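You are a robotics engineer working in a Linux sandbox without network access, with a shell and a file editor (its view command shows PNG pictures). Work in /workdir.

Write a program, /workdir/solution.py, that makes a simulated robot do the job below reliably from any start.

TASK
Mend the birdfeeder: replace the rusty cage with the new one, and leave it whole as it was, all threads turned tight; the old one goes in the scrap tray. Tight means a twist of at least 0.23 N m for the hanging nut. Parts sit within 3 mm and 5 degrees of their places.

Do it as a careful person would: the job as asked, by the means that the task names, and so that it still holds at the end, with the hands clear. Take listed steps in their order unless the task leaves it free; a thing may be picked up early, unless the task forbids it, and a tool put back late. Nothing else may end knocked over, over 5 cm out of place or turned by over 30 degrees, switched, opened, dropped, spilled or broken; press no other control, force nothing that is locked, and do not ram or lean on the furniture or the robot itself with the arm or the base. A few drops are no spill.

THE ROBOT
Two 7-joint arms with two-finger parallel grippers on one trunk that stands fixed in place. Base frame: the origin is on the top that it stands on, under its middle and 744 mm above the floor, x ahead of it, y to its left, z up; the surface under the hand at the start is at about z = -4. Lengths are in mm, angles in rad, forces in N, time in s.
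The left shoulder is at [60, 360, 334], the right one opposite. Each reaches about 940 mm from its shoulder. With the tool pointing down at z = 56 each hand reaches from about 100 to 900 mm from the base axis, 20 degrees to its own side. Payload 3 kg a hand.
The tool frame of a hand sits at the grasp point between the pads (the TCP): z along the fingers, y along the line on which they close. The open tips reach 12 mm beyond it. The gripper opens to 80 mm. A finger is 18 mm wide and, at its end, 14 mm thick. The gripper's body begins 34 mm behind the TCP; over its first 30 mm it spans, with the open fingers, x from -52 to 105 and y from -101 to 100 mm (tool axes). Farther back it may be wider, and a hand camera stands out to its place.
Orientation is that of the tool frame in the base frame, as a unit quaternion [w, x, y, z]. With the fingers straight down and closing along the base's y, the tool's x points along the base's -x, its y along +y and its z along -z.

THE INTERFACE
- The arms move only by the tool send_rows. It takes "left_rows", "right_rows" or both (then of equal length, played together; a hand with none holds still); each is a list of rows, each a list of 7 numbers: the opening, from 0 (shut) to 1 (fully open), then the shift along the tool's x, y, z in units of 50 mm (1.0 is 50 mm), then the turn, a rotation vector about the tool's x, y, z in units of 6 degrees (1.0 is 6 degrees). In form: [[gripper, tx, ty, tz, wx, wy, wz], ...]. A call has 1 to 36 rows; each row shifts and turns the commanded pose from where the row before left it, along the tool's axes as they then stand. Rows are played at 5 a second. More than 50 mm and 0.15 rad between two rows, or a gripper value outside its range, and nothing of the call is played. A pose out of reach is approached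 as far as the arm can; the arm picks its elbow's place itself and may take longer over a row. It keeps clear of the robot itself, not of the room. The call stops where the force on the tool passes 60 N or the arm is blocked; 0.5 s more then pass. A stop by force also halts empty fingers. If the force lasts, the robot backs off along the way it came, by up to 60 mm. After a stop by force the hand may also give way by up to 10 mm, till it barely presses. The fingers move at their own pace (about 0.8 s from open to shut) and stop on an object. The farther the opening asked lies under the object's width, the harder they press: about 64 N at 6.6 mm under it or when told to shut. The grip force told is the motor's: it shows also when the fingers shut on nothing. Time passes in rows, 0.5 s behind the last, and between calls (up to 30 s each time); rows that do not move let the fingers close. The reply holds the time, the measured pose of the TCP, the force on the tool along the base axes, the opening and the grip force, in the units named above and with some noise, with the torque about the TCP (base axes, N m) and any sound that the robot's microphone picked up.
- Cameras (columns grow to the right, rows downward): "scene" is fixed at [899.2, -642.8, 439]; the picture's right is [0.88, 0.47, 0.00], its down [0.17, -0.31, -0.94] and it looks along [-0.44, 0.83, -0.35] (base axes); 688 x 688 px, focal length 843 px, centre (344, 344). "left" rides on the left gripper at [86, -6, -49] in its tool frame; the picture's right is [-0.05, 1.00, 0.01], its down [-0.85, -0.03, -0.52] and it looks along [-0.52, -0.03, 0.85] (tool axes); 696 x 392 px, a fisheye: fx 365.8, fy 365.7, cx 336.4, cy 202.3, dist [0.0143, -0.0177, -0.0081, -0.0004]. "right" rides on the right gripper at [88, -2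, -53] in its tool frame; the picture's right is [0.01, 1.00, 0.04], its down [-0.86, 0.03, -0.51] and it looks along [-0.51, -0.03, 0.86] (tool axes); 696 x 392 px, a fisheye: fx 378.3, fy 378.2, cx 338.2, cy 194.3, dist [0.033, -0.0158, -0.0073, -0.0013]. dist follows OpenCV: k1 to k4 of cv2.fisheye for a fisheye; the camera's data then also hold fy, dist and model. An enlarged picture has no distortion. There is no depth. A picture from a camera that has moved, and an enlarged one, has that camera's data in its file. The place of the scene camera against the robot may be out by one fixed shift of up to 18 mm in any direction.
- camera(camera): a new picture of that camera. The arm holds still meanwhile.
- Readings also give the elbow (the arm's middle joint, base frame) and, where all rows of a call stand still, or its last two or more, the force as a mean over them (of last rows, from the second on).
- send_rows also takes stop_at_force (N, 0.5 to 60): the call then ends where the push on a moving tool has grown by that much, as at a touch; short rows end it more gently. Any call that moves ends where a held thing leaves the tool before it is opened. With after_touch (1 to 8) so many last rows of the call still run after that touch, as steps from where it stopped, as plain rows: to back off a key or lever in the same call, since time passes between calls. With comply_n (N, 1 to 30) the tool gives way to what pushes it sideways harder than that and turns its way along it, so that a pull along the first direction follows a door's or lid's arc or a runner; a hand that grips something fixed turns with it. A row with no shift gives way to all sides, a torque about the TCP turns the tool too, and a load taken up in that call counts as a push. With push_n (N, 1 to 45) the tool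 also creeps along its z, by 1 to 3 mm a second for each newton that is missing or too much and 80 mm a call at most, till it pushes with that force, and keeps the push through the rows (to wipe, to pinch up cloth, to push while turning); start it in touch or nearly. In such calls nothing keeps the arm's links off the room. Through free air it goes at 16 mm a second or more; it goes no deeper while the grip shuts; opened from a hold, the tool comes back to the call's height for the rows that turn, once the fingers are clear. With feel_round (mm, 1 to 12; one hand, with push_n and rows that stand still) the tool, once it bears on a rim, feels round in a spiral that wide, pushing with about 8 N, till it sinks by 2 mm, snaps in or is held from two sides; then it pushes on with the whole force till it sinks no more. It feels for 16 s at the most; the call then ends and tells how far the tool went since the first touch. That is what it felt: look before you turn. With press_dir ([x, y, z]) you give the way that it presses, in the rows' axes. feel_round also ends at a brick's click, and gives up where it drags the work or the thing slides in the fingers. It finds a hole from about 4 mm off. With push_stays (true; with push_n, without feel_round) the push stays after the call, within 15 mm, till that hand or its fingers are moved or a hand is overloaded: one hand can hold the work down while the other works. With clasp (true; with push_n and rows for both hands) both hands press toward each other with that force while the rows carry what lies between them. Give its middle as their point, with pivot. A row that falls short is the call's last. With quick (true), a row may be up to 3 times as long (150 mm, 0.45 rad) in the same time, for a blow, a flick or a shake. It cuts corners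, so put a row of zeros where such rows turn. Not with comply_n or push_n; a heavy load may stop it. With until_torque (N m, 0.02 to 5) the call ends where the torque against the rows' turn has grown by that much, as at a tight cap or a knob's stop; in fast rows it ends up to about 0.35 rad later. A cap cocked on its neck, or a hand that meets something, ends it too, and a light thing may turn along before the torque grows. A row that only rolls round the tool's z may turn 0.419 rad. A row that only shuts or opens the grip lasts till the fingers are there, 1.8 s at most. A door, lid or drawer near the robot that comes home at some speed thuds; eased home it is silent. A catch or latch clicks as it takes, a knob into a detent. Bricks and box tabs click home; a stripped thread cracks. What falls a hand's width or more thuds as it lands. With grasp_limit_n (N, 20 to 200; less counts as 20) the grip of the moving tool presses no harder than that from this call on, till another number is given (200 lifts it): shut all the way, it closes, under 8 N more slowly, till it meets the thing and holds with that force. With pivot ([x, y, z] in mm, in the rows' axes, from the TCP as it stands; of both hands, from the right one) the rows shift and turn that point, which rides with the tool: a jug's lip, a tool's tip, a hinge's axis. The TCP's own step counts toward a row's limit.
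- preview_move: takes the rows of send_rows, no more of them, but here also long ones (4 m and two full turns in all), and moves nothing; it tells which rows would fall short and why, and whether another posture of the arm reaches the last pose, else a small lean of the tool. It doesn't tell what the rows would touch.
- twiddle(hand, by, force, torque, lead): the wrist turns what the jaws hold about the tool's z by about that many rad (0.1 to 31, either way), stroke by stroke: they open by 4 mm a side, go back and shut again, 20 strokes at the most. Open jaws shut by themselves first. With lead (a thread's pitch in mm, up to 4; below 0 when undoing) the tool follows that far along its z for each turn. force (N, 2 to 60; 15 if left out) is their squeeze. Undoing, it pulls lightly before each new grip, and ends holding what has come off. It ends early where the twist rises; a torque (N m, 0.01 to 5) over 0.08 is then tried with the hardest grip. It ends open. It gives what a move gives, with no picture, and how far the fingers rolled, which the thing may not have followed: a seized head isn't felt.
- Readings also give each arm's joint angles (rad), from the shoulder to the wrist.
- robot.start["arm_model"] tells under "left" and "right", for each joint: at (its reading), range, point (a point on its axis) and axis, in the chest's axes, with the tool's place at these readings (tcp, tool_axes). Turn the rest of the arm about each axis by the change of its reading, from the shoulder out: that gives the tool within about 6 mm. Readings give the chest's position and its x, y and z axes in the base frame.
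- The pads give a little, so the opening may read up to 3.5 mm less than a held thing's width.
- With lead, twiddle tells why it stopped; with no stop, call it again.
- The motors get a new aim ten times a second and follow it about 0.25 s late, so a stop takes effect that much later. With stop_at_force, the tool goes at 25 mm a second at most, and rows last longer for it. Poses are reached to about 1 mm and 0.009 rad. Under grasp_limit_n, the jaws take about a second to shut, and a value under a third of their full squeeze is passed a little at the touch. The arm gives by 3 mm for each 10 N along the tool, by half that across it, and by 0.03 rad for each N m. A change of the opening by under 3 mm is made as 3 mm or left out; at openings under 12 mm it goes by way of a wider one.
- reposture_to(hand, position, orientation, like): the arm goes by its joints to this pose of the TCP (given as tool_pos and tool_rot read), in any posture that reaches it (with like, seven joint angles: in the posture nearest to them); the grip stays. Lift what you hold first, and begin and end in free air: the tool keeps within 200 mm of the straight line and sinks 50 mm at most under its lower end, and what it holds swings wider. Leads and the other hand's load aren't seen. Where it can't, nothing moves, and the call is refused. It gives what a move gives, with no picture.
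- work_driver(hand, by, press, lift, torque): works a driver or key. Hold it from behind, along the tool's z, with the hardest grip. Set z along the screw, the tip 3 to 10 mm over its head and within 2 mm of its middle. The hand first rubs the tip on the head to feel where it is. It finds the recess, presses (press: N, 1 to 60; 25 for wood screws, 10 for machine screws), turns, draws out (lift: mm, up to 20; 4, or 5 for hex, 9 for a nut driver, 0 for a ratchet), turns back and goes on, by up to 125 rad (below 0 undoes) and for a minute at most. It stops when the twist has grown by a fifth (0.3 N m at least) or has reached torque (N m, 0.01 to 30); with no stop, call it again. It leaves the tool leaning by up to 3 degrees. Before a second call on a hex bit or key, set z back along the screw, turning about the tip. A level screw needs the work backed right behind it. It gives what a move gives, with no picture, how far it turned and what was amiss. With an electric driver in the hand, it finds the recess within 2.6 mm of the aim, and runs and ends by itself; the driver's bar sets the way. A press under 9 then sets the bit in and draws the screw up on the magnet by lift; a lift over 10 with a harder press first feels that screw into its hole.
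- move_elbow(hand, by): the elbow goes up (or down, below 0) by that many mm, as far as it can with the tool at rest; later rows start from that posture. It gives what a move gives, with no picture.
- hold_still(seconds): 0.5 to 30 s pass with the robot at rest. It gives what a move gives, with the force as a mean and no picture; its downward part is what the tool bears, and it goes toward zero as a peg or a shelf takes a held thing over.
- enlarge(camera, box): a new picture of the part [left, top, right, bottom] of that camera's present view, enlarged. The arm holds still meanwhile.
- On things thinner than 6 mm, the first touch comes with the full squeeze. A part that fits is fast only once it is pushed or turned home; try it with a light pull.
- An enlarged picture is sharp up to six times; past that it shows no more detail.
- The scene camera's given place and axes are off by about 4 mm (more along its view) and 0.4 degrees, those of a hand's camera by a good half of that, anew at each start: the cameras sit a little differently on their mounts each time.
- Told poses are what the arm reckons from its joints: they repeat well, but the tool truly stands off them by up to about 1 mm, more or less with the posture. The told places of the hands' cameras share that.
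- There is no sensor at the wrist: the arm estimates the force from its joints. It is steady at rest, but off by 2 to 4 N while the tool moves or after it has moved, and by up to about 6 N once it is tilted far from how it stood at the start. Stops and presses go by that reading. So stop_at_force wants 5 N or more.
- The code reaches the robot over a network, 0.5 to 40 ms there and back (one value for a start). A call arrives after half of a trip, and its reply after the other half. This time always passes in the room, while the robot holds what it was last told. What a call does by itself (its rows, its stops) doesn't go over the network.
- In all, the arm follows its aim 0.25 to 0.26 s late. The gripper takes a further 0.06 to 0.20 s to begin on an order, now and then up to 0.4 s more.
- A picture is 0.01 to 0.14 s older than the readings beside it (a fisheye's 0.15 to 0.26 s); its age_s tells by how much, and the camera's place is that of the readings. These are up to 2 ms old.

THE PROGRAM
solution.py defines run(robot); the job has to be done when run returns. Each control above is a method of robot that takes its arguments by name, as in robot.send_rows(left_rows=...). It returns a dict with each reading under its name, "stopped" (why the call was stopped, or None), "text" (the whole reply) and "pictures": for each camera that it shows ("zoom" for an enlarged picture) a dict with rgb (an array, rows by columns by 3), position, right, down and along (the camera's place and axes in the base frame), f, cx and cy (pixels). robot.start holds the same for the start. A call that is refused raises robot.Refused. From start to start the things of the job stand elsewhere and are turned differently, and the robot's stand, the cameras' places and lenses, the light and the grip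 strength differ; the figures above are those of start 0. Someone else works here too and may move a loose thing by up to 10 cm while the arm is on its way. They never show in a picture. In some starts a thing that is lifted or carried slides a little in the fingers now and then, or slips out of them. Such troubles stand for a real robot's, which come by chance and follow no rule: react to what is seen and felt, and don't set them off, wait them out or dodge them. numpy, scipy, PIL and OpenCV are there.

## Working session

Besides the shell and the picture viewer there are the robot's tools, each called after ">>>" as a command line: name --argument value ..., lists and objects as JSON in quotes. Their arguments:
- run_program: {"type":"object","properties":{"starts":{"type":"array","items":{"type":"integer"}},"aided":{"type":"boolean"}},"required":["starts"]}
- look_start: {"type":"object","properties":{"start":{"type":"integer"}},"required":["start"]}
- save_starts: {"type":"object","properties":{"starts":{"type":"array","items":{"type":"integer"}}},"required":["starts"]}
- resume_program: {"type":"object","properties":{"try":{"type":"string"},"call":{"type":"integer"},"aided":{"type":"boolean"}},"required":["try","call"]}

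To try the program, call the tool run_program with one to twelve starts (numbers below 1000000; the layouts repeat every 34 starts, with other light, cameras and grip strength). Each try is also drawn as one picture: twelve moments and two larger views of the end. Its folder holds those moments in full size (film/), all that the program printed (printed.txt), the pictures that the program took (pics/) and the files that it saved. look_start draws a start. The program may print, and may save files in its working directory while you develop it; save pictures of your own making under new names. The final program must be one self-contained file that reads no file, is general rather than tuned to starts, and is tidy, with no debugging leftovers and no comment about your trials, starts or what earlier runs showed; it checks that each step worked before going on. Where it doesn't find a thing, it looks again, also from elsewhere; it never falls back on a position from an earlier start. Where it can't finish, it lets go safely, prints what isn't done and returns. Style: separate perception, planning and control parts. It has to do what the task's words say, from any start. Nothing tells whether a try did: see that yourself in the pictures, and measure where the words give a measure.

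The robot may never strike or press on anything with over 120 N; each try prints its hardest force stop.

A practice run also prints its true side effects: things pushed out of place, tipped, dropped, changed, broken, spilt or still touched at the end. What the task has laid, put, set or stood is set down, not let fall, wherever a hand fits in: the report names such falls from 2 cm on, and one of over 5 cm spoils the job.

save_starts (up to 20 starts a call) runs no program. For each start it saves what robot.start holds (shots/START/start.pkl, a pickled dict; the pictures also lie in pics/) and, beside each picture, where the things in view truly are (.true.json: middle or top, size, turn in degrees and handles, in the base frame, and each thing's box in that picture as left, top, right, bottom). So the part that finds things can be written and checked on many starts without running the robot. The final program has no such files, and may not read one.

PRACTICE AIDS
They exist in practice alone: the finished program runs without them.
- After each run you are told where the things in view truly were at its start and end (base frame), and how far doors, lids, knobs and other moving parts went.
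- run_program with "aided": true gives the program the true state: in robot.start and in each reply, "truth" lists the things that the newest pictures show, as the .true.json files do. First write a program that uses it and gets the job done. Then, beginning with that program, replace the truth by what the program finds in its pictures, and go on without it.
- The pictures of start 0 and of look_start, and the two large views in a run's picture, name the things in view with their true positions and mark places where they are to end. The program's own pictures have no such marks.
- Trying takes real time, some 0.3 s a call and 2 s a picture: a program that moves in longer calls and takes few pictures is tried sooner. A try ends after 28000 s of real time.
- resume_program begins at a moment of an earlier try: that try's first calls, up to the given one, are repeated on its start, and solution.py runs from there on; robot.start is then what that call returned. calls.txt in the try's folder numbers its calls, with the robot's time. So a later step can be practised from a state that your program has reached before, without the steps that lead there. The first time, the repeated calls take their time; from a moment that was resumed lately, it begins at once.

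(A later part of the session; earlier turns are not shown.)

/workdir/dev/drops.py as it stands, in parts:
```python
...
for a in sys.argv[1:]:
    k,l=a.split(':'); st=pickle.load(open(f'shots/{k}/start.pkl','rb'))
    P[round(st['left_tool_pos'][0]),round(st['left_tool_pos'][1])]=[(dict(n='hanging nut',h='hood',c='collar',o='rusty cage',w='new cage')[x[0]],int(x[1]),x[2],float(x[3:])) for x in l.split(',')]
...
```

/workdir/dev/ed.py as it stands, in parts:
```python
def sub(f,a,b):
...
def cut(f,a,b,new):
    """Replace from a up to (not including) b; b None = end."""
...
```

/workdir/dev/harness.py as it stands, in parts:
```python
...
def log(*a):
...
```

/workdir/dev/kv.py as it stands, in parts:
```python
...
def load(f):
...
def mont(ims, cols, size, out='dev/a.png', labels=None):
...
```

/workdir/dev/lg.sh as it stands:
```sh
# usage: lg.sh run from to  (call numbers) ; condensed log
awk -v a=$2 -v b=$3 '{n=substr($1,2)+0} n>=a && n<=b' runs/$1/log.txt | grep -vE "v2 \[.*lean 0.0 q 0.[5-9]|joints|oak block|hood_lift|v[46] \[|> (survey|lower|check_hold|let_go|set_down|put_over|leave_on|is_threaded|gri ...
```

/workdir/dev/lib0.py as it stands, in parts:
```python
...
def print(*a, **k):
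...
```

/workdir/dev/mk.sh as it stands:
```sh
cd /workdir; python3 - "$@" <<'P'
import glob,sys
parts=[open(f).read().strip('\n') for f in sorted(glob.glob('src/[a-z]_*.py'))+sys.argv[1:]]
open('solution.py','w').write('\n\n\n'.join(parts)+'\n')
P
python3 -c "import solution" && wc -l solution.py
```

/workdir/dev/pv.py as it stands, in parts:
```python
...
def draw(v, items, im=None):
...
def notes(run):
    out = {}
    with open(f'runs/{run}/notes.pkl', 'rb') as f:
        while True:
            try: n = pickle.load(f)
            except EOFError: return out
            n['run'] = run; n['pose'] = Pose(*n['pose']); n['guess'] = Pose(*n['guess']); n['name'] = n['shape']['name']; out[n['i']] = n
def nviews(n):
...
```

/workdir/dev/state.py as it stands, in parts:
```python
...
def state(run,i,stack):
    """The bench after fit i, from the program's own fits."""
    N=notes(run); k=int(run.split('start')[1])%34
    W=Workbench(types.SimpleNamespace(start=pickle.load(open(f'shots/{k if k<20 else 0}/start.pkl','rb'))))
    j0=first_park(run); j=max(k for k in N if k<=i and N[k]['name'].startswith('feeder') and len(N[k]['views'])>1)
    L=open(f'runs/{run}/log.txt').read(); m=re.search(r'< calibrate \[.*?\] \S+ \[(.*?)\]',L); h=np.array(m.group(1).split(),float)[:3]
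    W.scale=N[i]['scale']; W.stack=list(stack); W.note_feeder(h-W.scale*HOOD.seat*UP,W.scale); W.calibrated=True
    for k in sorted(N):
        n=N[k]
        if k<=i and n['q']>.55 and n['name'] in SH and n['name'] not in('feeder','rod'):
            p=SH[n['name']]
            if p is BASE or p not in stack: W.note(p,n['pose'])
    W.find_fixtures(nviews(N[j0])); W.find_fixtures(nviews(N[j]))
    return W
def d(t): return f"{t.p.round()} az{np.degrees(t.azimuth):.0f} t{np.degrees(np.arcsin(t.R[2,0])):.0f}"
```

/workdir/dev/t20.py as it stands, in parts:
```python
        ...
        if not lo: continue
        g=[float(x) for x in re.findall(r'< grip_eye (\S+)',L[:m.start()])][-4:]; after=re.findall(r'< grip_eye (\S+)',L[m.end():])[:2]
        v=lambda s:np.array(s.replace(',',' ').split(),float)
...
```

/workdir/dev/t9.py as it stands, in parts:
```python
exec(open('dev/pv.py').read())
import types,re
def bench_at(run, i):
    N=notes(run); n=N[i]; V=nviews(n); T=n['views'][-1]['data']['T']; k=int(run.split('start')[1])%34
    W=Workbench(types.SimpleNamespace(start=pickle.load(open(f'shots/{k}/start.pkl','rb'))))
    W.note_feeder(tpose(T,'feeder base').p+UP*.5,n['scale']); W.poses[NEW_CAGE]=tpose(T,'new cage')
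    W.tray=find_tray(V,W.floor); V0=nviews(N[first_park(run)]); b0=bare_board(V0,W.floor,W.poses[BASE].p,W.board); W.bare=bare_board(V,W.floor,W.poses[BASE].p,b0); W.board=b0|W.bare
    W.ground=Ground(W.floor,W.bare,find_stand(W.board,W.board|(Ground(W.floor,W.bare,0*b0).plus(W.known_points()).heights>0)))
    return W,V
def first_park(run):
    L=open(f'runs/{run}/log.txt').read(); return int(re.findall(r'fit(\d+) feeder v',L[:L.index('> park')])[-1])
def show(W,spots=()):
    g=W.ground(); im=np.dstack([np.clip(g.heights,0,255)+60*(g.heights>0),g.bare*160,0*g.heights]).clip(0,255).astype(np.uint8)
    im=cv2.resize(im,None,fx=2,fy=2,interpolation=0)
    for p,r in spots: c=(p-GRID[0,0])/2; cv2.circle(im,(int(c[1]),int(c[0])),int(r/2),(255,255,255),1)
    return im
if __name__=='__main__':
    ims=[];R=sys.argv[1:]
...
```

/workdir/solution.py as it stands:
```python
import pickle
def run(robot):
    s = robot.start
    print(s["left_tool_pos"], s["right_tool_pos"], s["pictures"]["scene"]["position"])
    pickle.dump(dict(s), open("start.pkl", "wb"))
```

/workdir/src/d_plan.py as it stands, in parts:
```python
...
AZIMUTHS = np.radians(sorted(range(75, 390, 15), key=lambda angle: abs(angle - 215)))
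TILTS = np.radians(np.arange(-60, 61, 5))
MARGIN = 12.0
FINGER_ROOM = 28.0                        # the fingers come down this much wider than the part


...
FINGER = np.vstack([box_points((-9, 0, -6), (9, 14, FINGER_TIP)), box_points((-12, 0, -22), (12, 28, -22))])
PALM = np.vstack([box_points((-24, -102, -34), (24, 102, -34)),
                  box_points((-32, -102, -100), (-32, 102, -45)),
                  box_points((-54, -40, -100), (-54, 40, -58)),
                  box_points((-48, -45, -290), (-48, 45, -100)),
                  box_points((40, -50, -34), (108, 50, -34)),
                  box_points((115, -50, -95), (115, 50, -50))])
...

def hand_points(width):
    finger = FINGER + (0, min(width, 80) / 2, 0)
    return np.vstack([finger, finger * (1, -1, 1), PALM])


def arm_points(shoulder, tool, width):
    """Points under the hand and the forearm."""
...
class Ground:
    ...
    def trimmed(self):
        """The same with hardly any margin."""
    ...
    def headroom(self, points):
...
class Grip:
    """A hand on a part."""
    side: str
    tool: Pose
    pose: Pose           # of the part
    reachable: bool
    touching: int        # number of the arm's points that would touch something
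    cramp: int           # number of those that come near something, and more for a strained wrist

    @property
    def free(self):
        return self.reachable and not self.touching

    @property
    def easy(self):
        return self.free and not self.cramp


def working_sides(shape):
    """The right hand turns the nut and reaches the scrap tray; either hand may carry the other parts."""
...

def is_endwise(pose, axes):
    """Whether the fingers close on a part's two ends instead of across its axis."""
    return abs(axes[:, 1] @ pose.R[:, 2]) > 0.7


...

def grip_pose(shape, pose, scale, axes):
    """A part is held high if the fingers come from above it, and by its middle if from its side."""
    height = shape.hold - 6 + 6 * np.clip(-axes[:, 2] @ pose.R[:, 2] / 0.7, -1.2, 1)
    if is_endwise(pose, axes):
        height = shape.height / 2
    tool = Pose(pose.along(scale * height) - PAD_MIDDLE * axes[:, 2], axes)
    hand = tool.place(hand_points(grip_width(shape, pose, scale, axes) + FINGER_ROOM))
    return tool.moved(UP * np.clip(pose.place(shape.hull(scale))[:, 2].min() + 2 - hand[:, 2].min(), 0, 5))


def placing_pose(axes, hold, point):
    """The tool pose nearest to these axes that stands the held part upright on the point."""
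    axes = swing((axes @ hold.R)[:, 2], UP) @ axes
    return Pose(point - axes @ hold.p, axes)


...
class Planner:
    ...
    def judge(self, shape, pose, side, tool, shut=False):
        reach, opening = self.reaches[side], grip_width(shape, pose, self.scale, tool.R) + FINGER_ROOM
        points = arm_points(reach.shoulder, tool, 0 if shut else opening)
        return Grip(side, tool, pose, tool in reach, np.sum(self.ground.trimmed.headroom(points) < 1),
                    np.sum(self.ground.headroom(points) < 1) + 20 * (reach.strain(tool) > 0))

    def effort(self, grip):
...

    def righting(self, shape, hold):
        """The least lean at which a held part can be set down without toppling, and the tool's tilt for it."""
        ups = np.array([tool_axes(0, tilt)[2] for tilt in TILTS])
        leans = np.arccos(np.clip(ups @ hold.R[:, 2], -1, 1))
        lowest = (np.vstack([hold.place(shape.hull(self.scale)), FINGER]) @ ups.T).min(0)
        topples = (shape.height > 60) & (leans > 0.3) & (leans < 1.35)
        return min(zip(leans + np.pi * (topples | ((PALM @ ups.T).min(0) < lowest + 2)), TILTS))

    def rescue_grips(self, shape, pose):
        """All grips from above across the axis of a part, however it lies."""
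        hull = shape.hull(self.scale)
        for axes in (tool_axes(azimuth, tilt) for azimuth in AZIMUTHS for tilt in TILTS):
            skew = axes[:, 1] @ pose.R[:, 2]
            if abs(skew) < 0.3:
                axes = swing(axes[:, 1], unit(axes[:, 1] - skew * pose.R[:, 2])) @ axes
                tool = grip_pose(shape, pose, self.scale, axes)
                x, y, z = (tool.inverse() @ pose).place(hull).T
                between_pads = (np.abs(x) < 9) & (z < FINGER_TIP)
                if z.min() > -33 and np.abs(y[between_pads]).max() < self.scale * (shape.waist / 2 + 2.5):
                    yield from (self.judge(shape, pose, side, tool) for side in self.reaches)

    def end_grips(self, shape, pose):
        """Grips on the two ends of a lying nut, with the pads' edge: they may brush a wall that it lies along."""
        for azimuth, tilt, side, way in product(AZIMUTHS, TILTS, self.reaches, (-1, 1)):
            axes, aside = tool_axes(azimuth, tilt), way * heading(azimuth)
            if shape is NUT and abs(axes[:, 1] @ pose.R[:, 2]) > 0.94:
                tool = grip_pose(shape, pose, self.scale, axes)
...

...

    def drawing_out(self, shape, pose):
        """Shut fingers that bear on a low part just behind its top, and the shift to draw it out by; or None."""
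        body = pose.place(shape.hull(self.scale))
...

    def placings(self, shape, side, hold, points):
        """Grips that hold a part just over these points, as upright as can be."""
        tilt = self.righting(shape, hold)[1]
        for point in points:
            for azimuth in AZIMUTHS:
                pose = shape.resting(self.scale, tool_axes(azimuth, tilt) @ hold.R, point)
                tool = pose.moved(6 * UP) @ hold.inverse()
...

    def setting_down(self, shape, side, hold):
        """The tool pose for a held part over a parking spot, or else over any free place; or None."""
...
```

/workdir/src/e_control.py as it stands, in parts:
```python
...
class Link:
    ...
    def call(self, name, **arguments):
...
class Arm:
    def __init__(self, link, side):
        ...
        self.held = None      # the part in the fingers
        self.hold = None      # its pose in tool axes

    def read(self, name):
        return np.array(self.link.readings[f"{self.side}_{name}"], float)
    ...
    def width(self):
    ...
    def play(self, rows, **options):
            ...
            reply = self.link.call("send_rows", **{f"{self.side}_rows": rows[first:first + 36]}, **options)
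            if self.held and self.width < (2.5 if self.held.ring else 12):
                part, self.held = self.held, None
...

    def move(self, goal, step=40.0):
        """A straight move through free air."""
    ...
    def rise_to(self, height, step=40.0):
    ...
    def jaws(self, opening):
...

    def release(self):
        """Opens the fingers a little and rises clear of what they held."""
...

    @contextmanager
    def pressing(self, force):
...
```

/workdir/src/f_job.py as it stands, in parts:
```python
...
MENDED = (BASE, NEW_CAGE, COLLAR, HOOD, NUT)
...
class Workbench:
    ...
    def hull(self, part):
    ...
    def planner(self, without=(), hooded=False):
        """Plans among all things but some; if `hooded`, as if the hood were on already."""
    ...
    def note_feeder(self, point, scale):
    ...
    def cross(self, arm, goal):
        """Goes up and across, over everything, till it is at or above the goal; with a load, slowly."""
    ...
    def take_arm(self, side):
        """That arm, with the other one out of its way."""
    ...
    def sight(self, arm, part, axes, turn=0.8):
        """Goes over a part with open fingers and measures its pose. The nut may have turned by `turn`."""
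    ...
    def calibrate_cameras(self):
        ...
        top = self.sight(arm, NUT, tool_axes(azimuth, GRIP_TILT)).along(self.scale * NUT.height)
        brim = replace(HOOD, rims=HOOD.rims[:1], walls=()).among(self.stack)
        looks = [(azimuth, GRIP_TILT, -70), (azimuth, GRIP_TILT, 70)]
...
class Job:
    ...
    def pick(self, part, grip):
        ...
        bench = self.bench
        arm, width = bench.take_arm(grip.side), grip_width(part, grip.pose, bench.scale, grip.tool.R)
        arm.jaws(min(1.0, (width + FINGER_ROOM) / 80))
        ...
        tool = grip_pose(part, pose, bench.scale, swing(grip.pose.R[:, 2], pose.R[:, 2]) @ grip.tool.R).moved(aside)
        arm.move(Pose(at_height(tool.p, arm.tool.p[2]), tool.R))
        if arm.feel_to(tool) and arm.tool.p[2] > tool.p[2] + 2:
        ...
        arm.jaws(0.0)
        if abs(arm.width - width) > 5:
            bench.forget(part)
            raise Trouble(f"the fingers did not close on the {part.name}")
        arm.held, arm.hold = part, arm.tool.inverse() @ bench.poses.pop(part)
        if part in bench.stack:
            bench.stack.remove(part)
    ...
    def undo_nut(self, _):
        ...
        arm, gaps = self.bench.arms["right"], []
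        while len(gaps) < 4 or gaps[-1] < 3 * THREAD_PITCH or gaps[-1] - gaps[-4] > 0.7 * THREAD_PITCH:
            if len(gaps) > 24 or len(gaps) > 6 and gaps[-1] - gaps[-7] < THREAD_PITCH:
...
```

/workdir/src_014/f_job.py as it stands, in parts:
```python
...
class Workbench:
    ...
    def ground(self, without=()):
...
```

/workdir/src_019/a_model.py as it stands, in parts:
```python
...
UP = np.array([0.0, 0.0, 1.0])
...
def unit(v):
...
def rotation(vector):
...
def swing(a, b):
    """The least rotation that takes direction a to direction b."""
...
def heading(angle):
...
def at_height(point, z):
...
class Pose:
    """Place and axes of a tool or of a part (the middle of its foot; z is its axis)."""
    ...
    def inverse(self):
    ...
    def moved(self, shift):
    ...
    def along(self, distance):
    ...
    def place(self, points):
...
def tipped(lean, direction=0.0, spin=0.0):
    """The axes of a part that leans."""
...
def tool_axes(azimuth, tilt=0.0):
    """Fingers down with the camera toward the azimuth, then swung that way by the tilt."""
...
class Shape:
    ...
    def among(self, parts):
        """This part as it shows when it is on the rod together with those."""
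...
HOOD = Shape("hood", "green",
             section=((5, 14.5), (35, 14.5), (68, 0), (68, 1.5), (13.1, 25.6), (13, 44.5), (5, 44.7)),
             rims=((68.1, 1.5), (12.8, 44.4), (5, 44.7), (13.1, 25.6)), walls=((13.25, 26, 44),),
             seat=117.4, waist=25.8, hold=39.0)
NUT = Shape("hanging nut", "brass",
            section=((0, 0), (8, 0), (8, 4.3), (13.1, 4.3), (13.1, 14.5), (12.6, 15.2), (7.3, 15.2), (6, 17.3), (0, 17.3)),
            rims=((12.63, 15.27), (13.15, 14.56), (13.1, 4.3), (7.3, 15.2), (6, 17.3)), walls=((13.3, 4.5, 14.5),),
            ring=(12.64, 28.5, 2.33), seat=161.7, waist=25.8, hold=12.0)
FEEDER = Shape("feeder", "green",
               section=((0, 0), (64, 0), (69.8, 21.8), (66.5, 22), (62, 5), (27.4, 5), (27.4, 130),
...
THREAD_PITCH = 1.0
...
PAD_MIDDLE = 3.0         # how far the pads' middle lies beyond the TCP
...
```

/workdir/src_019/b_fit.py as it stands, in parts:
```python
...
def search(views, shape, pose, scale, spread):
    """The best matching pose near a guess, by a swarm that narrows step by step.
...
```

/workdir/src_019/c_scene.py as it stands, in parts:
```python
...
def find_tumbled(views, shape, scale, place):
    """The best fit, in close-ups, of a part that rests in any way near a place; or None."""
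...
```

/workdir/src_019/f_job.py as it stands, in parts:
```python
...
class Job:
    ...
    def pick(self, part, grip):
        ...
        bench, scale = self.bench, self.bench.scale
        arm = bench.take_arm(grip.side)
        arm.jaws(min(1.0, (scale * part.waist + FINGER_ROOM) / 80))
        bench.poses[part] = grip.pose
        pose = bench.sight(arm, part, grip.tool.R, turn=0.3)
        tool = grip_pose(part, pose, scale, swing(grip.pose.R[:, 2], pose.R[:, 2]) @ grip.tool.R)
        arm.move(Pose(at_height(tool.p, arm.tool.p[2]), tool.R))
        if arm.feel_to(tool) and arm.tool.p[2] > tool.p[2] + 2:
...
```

View /workdir/dev/a.png

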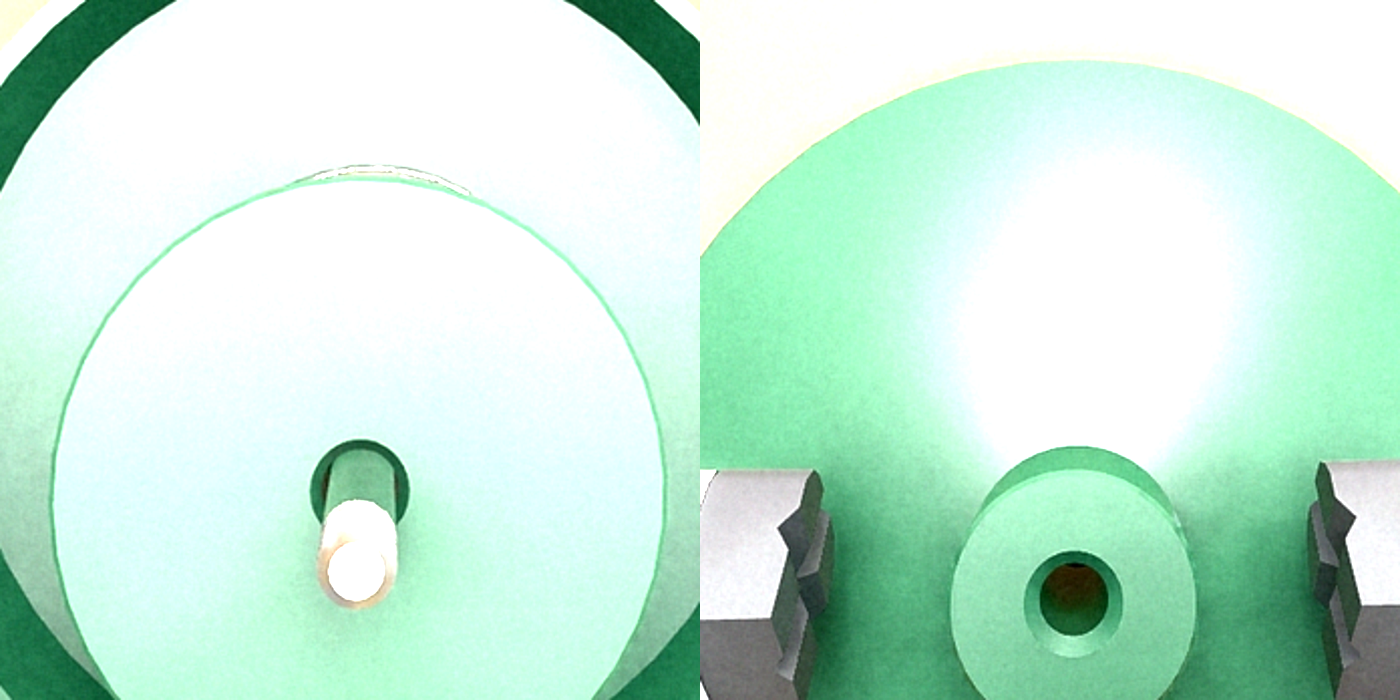

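```bash
cd /workdir && cat > dev/e9.py <<'EOF'
exec(open('dev/ed.py').read())
cut('d','def is_endwise','def placing_pose','''def grip_pose(shape, pose, scale, axes):
    """A part is held high if the fingers come from above it, and by its middle if from its side."""
    height = shape.hold - 6 + 6 * np.clip(-axes[:, 2] @ pose.R[:, 2] / 0.7, -1.2, 1)
    tool = Pose(pose.along(scale * height) - PAD_MIDDLE * axes[:, 2], axes)
    hand = tool.place(hand_points(opening_for(scale * shape.waist)))
    return tool.moved(UP * np.clip(pose.place(shape.hull(scale))[:, 2].min() + 2 - hand[:, 2].min(), 0, 5))


''')
sub('d','''MARGIN = 12.0
FINGER_ROOM = 28.0                        # the fingers come down this much wider than the part
''','''MARGIN = 12.0
''')
sub('d','''def hand_points(width):''','''def opening_for(width):
    """How wide the fingers come down on a thing of that width."""
    return min(max(width, 22) + 28, 80)


def hand_points(width):''')
sub('d','''    pose: Pose           # of the part
''','''    pose: Pose           # of the part
    width: float         # of the part between the pads
''')
cut('d','''        reach, opening = self.reaches[side]''','''                    np.sum(self.ground.headroom''','''        reach, width = self.reaches[side], self.scale * shape.waist
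        points = arm_points(reach.shoulder, tool, 0 if shut else opening_for(width))
        return Grip(side, tool, pose, width, tool in reach, np.sum(self.ground.trimmed.headroom(points) < 1),
''')
cut('d','''    def righting(self''','''    def rescue_grips(self''','''    def righting(self, shape, hold):
        """The least lean at which a held part can be set down without toppling, and tool axes for it."""
        turns = np.array([tool_axes(0, tilt) for tilt in TILTS])
        if shape is HOOD and abs(hold.R[1, 2]) > 0.7:      # held by its brim
            turns = tool_axes(0) @ rotation(np.outer(TILTS, (1, 0, 0)))
        ups = turns[:, 2]
        leans = np.arccos(np.clip(ups @ hold.R[:, 2], -1, 1))
        lowest = (np.vstack([hold.place(shape.hull(self.scale)), FINGER]) @ ups.T).min(0)
        topples = (shape.height > 60) & (leans > 0.3) & (leans < 1.35)
        leans += np.pi * (topples | ((PALM @ ups.T).min(0) < lowest + 2))
        return leans.min(), turns[leans.argmin()]

''')
cut('d','''    def end_grips(self''','''    def drawing_out(self''','''    def end_grips(self, nut):
        """Grips on the two ends of the lying nut, with the pads' edge: they may brush a wall that it lies along."""
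        for azimuth, tilt, side, way in product(AZIMUTHS, TILTS, self.reaches, (-1, 1)):
            axes, aside = tool_axes(azimuth, tilt), way * heading(azimuth)
            if abs(axes[:, 1] @ nut.R[:, 2]) > 0.94:
                tool = grip_pose(NUT_ENDS, nut, self.scale, axes)
                yield replace(self.judge(NUT_ENDS, nut, side, tool.moved(13 * aside)), tool=tool.moved(5 * aside))

    def brim_grips(self, hood):
        """Grips on the raised edge of the upturned hood."""
        axis = hood.R[:, 2]
        for turn, side, way in product((0, -0.5, 0.5), self.reaches, (-1, 1)):
            out = rotation(turn * axis) @ unit(UP - axis[2] * axis)
            x, z = way * np.cross(out, axis), np.sin(BRIM_SLOPE) * axis - np.cos(BRIM_SLOPE) * out
            tool = Pose(hood.p + self.scale * BRIM.radius * out + 6 * z, np.column_stack([x, np.cross(z, x), z]))
            yield self.judge(BRIM, hood, side, tool)

    def rescue_grip(self, shape, pose):
        """The free grip that lets a part be turned the most upright, or None."""
        def cost(grip):
            lean, axes = self.righting(shape, grip.tool.inverse() @ grip.pose)
            return self.effort(grip) + 3000 * lean + 400 * axes[2, 2] + 500 * (grip.side not in working_sides(shape))
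        grips = list(self.cross_grips(shape, pose))
        if shape.reversible:
            grips += self.cross_grips(shape, Pose(pose.along(self.scale * shape.height), pose.R @ tipped(np.pi)))
        elif shape is NUT:
            grips += self.end_grips(pose)
        elif shape is HOOD and pose.lean > 2:
            grips = self.brim_grips(pose)
        return min((grip for grip in grips if grip.free), key=cost, default=None)

''')
sub('d','def rescue_grips','def cross_grips')
sub('d','''        tilt = self.righting(shape, hold)[1]''','''        axes = self.righting(shape, hold)[1]''')
sub('d','''tool_axes(azimuth, tilt) @ hold.R, point)''','''rotation(azimuth * UP) @ axes @ hold.R, point)''')
cut('f','''        arm, width = bench.take_arm(grip.side)''','''        arm.move(Pose(at_height(tool.p''','''        arm = bench.take_arm(grip.side)
        arm.jaws(opening_for(grip.width) / 80)
        bench.poses[part] = grip.pose
        pose = bench.sight(arm, part, grip.tool.R, turn=0.3)
        tool = Pose(pose.p, swing(grip.pose.R[:, 2], pose.R[:, 2])) @ grip.tool.moved(-grip.pose.p)
''')
sub('f','abs(arm.width - width) > 5','abs(arm.width - grip.width) > 5')
sub('f','''        arm.held, arm.hold = part, arm.tool.inverse() @ bench.poses.pop(part)
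''','''        arm.take(part, bench.poses.pop(part))
''')
sub('f','''        brim = replace(HOOD, rims=HOOD.rims[:1], walls=()).among(self.stack)''','''        brim = BRIM.among(self.stack)''')
sub('e','''            if self.held and self.width < (2.5 if self.held.ring else 12):''','''            if self.held and self.width < self.least_width:''')
sub('e','''        self.hold = None      # its pose in tool axes
''','''        self.hold = None      # its pose in tool axes
        self.least_width = 0.0
''')
cut('e','''    def release(self):''','''    @contextmanager''','''    def take(self, part, pose):
        """Notes that the fingers hold a part. The nut is still held if it slips down to its eye."""
        self.held, self.hold = part, self.tool.inverse() @ pose
        self.least_width = min(2.5 if part.ring else 12, self.width - 6)

    def release(self):
        """Opens the fingers a little and rises clear of what they held; from under it, they draw back first."""
        self.jaws(min(1.0, (self.width + 24) / 80))
        if abs(self.tool.R[2, 1]) > 0.5:
            self.move(Pose(self.tool.along(-70), self.tool.R), 5)
        self.rise_to(self.tool.p[2] + 55, 15)

''')
sub('a','''rims=((68.1, 1.5), (12.8, 44.4), (5, 44.7), (13.1, 25.6)), walls=((13.25, 26, 44),),
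             seat=117.4, waist=25.8, hold=39.0)
''','''rims=((68.1, 1.5), (12.8, 44.4), (5, 44.7), (13.1, 25.6), (12.5, 14.5), (5, 14.5)),
             walls=((13.25, 26, 44),), seat=117.4, waist=25.8, hold=39.0)
BRIM = replace(HOOD, rims=HOOD.rims[:1], walls=(), waist=2.0)
''')
sub('a','''FEEDER = Shape''','''NUT_ENDS = replace(NUT, waist=NUT.height, hold=NUT.height / 2 + 6)
FEEDER = Shape''')
sub('a','''THREAD_PITCH''','''BRIM_SLOPE = 0.41
THREAD_PITCH''')
EOF
python3 dev/e9.py; cat > dev/t24.py <<'EOF'
exec(open('dev/state.py').read())
N=notes('019_start9'); ims=[]
ids=[i for i in N if i>=144 and N[i]['name']=='hood' and N[i]['spread'] is None and N[i]['q']>.6][:3]
for i in ids:
    n=N[i]; V=nviews(n); F=find_tumbled(V,HOOD,n['scale'],n['guess'].p if isinstance(n['guess'],Pose) else n['guess'][0])
    print(i,F.pose.p,np.degrees(F.pose.lean),F.quality,F.extent,F.evidence,n['q'],F.pose.place(HOOD.hull(n['scale']))[:,2].min())
    ims+=[draw(v,[(HOOD,F.pose,n['scale'])]) for v in V]
    W=state('019_start9',i,MENDED[:3]); W.poses[HOOD]=F.pose; g=W.planner([HOOD]).rescue_grip(HOOD,F.pose); print(g and (g.side,d(g.tool),g.tool.R[:,2]))
    if g: h=g.tool.inverse()@g.pose; s=W.planner([HOOD]).setting_down(HOOD,g.side,h); print(s and (d(s),s.R[:,2],np.degrees((s@h).lean)))
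mont(ims[:2],2,500)
EOF
python3 dev/t24.py
```

```text
144 [603.85 220.9   44.68] 143.42462289200142 0.926768891211305 214.0 4.635489716191213 0.7262743478061008 5.027239499505328
('left', '[608. 172.  72.] az164 t17', array([-0.19,  0.57, -0.8 ]))
('[624.  25. 107.] az165 t-0', array([-0.22, -0.84, -0.5 ]), np.float64(53.491269600363765))
152 [609.53 216.18  42.97] 144.028166149394 0.9290966882833491 213.0 4.640607477179892 0.6960106520385148 3.168944061757493
('left', '[600. 167.  70.] az149 t16', array([-0.03,  0.61, -0.8 ]))
('[631.  16. 107.] az150 t0', array([-0.43, -0.75, -0.5 ]), np.float64(53.49126960036372))
154 [610.01 216.23  44.13] 143.5723170163739 0.9302820317877815 213.0 4.6465279739366485 0.6954841616253432 4.448237129734842
('left', '[601. 168.  72.] az150 t17', array([-0.04,  0.6 , -0.8 ]))
('[631.  16. 107.] az150 t0', array([-0.43, -0.75, -0.5 ]), np.float64(53.491269600363786))
```

View /workdir/dev/a.png

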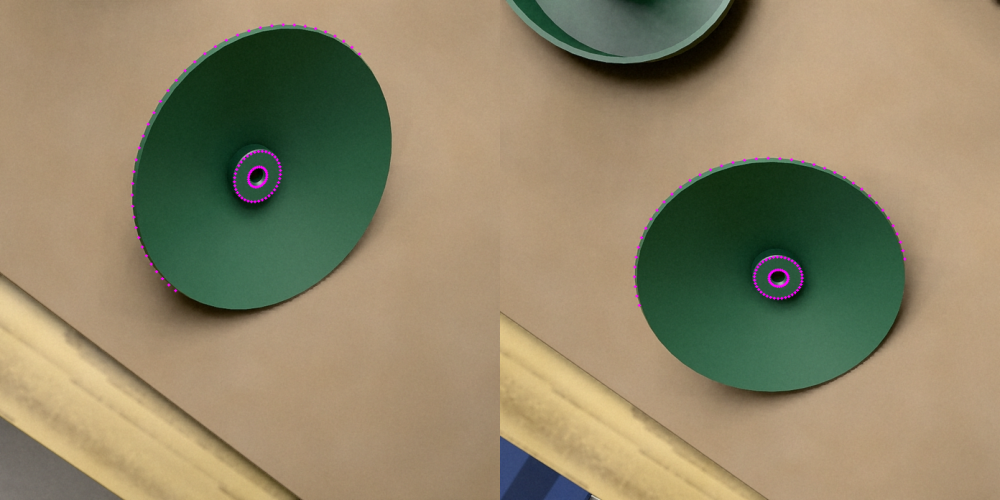

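```bash
cd /workdir && cat > dev/mkresume.py <<'EOF'
# usage: mkresume.py RUN "stack expr" scrapped
import sys,re,pickle,numpy as np
run=sys.argv[1]; k=int(run.split('start')[1]); S=pickle.load(open(f'shots/{k}/start.pkl','rb'))
def plain(x):
    if isinstance(x,dict): return {a:(b.shape if a=='rgb' else plain(b)) for a,b in x.items() if a not in('truth','text')}
    return np.asarray(x).tolist() if isinstance(x,(np.ndarray,np.generic,list)) else x
L=open(f'runs/{run}/log.txt').read(); m=re.search(r'< calibrate \[(.*?)\] \S+ \[(.*?)\].*?\n.*?fit(\d+) hood v1 \[(.*?)\]',L,re.S)
v=lambda s:[float(x) for x in s.split()]
f=open(f'runs/{run}/notes.pkl','rb')
while (n:=pickle.load(f))['i']!=int(m.group(3)): pass
g=[float(x) for x in re.findall(r'< grip_eye (\S+)',L[:L.index('> park')])]
open('dev/resume.py','w').write(f'''
import types
_START = {plain(S)!r}
for _p in _START['pictures'].values(): _p['rgb'] = np.zeros(_p['rgb'], np.uint8)
_init = Job.__init__
def _i(self, robot):
    _init(self, types.SimpleNamespace(start=_START)); W = self.bench; link = W.scene.link
    link.robot = robot; link.call('hold_still', seconds=0.5)
    hood = np.array({v(m.group(2))[:3]}); scale = {float(n['scale'])}
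    W.arms['right'].camera_offset = np.array({v(m.group(1))})
    W.arms['left'].camera_offset = (hood - {v(m.group(4))}) @ tool_axes(np.radians(220), GRIP_TILT)
    for a in W.arms.values(): a.opening = min(1.0, a.width / 80)
    W.stack = list({sys.argv[2]}); W.note_feeder(hood - scale * HOOD.seat * UP, scale); W.calibrated = True
    self.thread_length, self.nut_undone, self.scrapped = {np.mean(g[-2:])}, True, {sys.argv[3]}
Job.__init__ = _i
''')
EOF
python3 dev/mkresume.py 019_start9 "MENDED[:3]" True && sh dev/mk.sh dev/harness.py dev/resume.py; grep -n "INJECT ('hood" -A3 runs/019_start9/log.txt | cut -c1-100; awk '$2>826 && $2<842' runs/019_start9/calls.txt | tr '\n' ';'
```

```text
1959 solution.py
316:[697 824] INJECT ('hood', 2, 'x', 0.8) [513.3  96.  180.8]
317-[699 827] ! lower Trouble('the hood has left the fingers')
318-[699 827] ! put_over_rod Trouble('the hood has left the fingers')
319-[699 827] ! fit_on Trouble('the hood has left the fingers')
699 826.9 s send_rows;700 828.2 s send_rows;701 829.6 s send_rows;702 829.6 s preview_move;703 831.3 s send_rows;704 832.8 s send_rows;705 832.8 s preview_move;706 834.6 s send_rows;707 835.3 s send_rows;708 835.3 s camera;709 836.0 s send_rows;710 836.0 s camera;711 838.7 s preview_move;712 840.5 s send_rows;713 840.6 s preview_move;
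```

>>> resume_program --try "019_start9" --call 709 --aided true

```text
start 9: the program ran to its end; ended at 1303 s after 400 calls; force stops 0; side effects: none; picture: runs/027_start9/film.png
truly, at the start (base frame, mm): feeder base middle [496.0, 66.0, 83.0], turned 58.0 degrees; new cage middle [465.0, 195.0, 56.0], turned 108.0 degrees; green hood middle [496.0, 66.0, 132.0], turned 58.0 degrees; hanging nut middle [496.0, 66.0, 173.0], turned 4.0 degrees; rusty cage middle [496.0, 66.0, 60.0], turned 58.0 degrees; feeder scrap top [434.0, -211.0, 9.0], turned -101.0 degrees; scrap tray middle [434.0, -211.0, 20.0], turned -101.0 degrees; bird feeder leaflet middle [316.0, 181.0, 136.0], turned 82.0 degrees; cork project board middle [443.0, 45.0, 0.0], turned 82.0 degrees
truly, at the end (base frame, mm): feeder base middle [509.0, 54.0, 83.0], turned 49.0 degrees; new cage middle [509.0, 54.0, 60.0], turned 98.0 degrees; green hood middle [509.0, 55.0, 132.0], turned 97.0 degrees; hanging nut middle [509.0, 54.0, 172.0], turned 9.0 degrees; rusty cage middle [434.0, -211.0, 60.0], turned 63.0 degrees; feeder scrap top [434.0, -211.0, 9.0], turned -101.0 degrees; bird feeder leaflet middle [317.0, 181.0, 136.0], turned 82.0 degrees; scrap tray middle [434.0, -211.0, 20.0], turned -101.0 degrees
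The feeder is mended.
```

```bash
cd /workdir && sh dev/lg.sh 027_start9 0 99999 | grep -vE "tumbled at|likely_places|> find" | head -60
```

```text
9 fit1 feeder v2 [491.2 66.2 -2.9] lean 0.0 q 0.44 err [ 0.2 1.2 -7.8] tilt 0 tint 0.59
29 fit4 hood v2 [498.2 65.9 108.5] lean 2.5 q 0.31 err [ -99.4 -143.9 100.8] tilt 143 tint 0.50
37 fit5 hood v2 [406.8 299.2 55.2] lean 101.1 q 0.52 err [-210.9 93.7 23.3] tilt 143 tint 0.83
45 fit6 hood v2 [603.7 220.8 44.9] lean 143.4 q 0.92 err [-0.1 1.1 0.6] tilt 143 tint 1.00
55 > retrieve hood
55 > pick hood
69 > put_aside
71 truth green hood [598, 209, 28] -> [601, 215, 43] tilt 148
71 fit10 hood v1 [607.1 226. 54.5] lean 142.6 q 0.57 err [ 0. 0.2 -4.7] tilt 148 tint 0.71
71 fit11 hood v1 [609.1 226.9 51.3] lean 144.9 q 0.59 err [ 2. 1.9 -8.4] tilt 148 tint 0.69
71 fit12 hood v1 [611.9 229.4 46.5] lean 141.8 q 0.66 err [ 4.1 3.7 -12.6] tilt 148 tint 0.74
72 < setting_down [632.4 23.4 114.8] az 150 tilt -0 lean 54
88 truth green hood [601, 215, 43] -> [649, 62, 25] tilt 0
90 fit13 feeder v2 [491. 66.5 -1.9] lean 0.0 q 0.44 err [-0. 1.5 -6.9] tilt 0 tint 0.61
100 fit17 hood v2 [497.7 65.7 109.8] lean 3.9 q 0.28 err [-150.7 2.5 105.2] tilt 0 tint 0.42
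108 > fit_on hood
112 > pick hood
130 truth green hood [649, 62, 25] -> [491, 65, 183] tilt 0
148 < working_grip right [528.7 -78.9 17.6] az 240 tilt 0 reach True touch 0 crowd 4
148 > start_nut hanging nut
148 < working_grip right [528.7 -78.9 17.6] az 240 tilt 0 reach True touch 0 crowd 4
148 > pick hanging nut
167 truth hanging nut [529, -79, 25] -> [492, 65, 197] tilt 1
169 fit32 rod v1 [490.1 64.9 4.6] lean 0.0 q 0.66 err [-0.9 0.9 -0.4] tilt 0 tint 0.00
176 fit34 hanging nut v2 [489.5 65.7 171. ] lean 1.5 q 0.43 err [-1.1 1.1 3.8] tilt 1 yaw -2 by 61.0 tint 0.67
176 fit35 hanging nut v2 [489.9 65.6 166.8] lean 1.1 q 0.82 err [-0.8 0.4 -0.3] tilt 1 yaw 1 by 61.0 tint 0.82
176 fit36 hanging nut v2 [490. 65.5 166.9] lean 1.0 q 0.82 err [-0.7 0.4 -0.3] tilt 1 yaw 1 by 61.0 tint 0.82
198 > tighten_nut hanging nut
314 truth new cage [503, 59, 60] -> [506, 55, 60] tilt 0
314 truth green hood [504, 59, 132] -> [506, 55, 132] tilt 0
400 END cpu 56
```

```bash
cd /workdir && sed -i 's/FINGER_ROOM/28/' dev/t9.py dev/pv.py; sh dev/mk.sh dev/harness.py; python3 dev/t11.py 013_start{0,3,4,5,6,8} 014_start{1,2,9,10,11,12,13,14,15,16,17} | sed 's#/0/0##g' | grep -E '/|STRAY|!'
```

```text
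1943 solution.py
```

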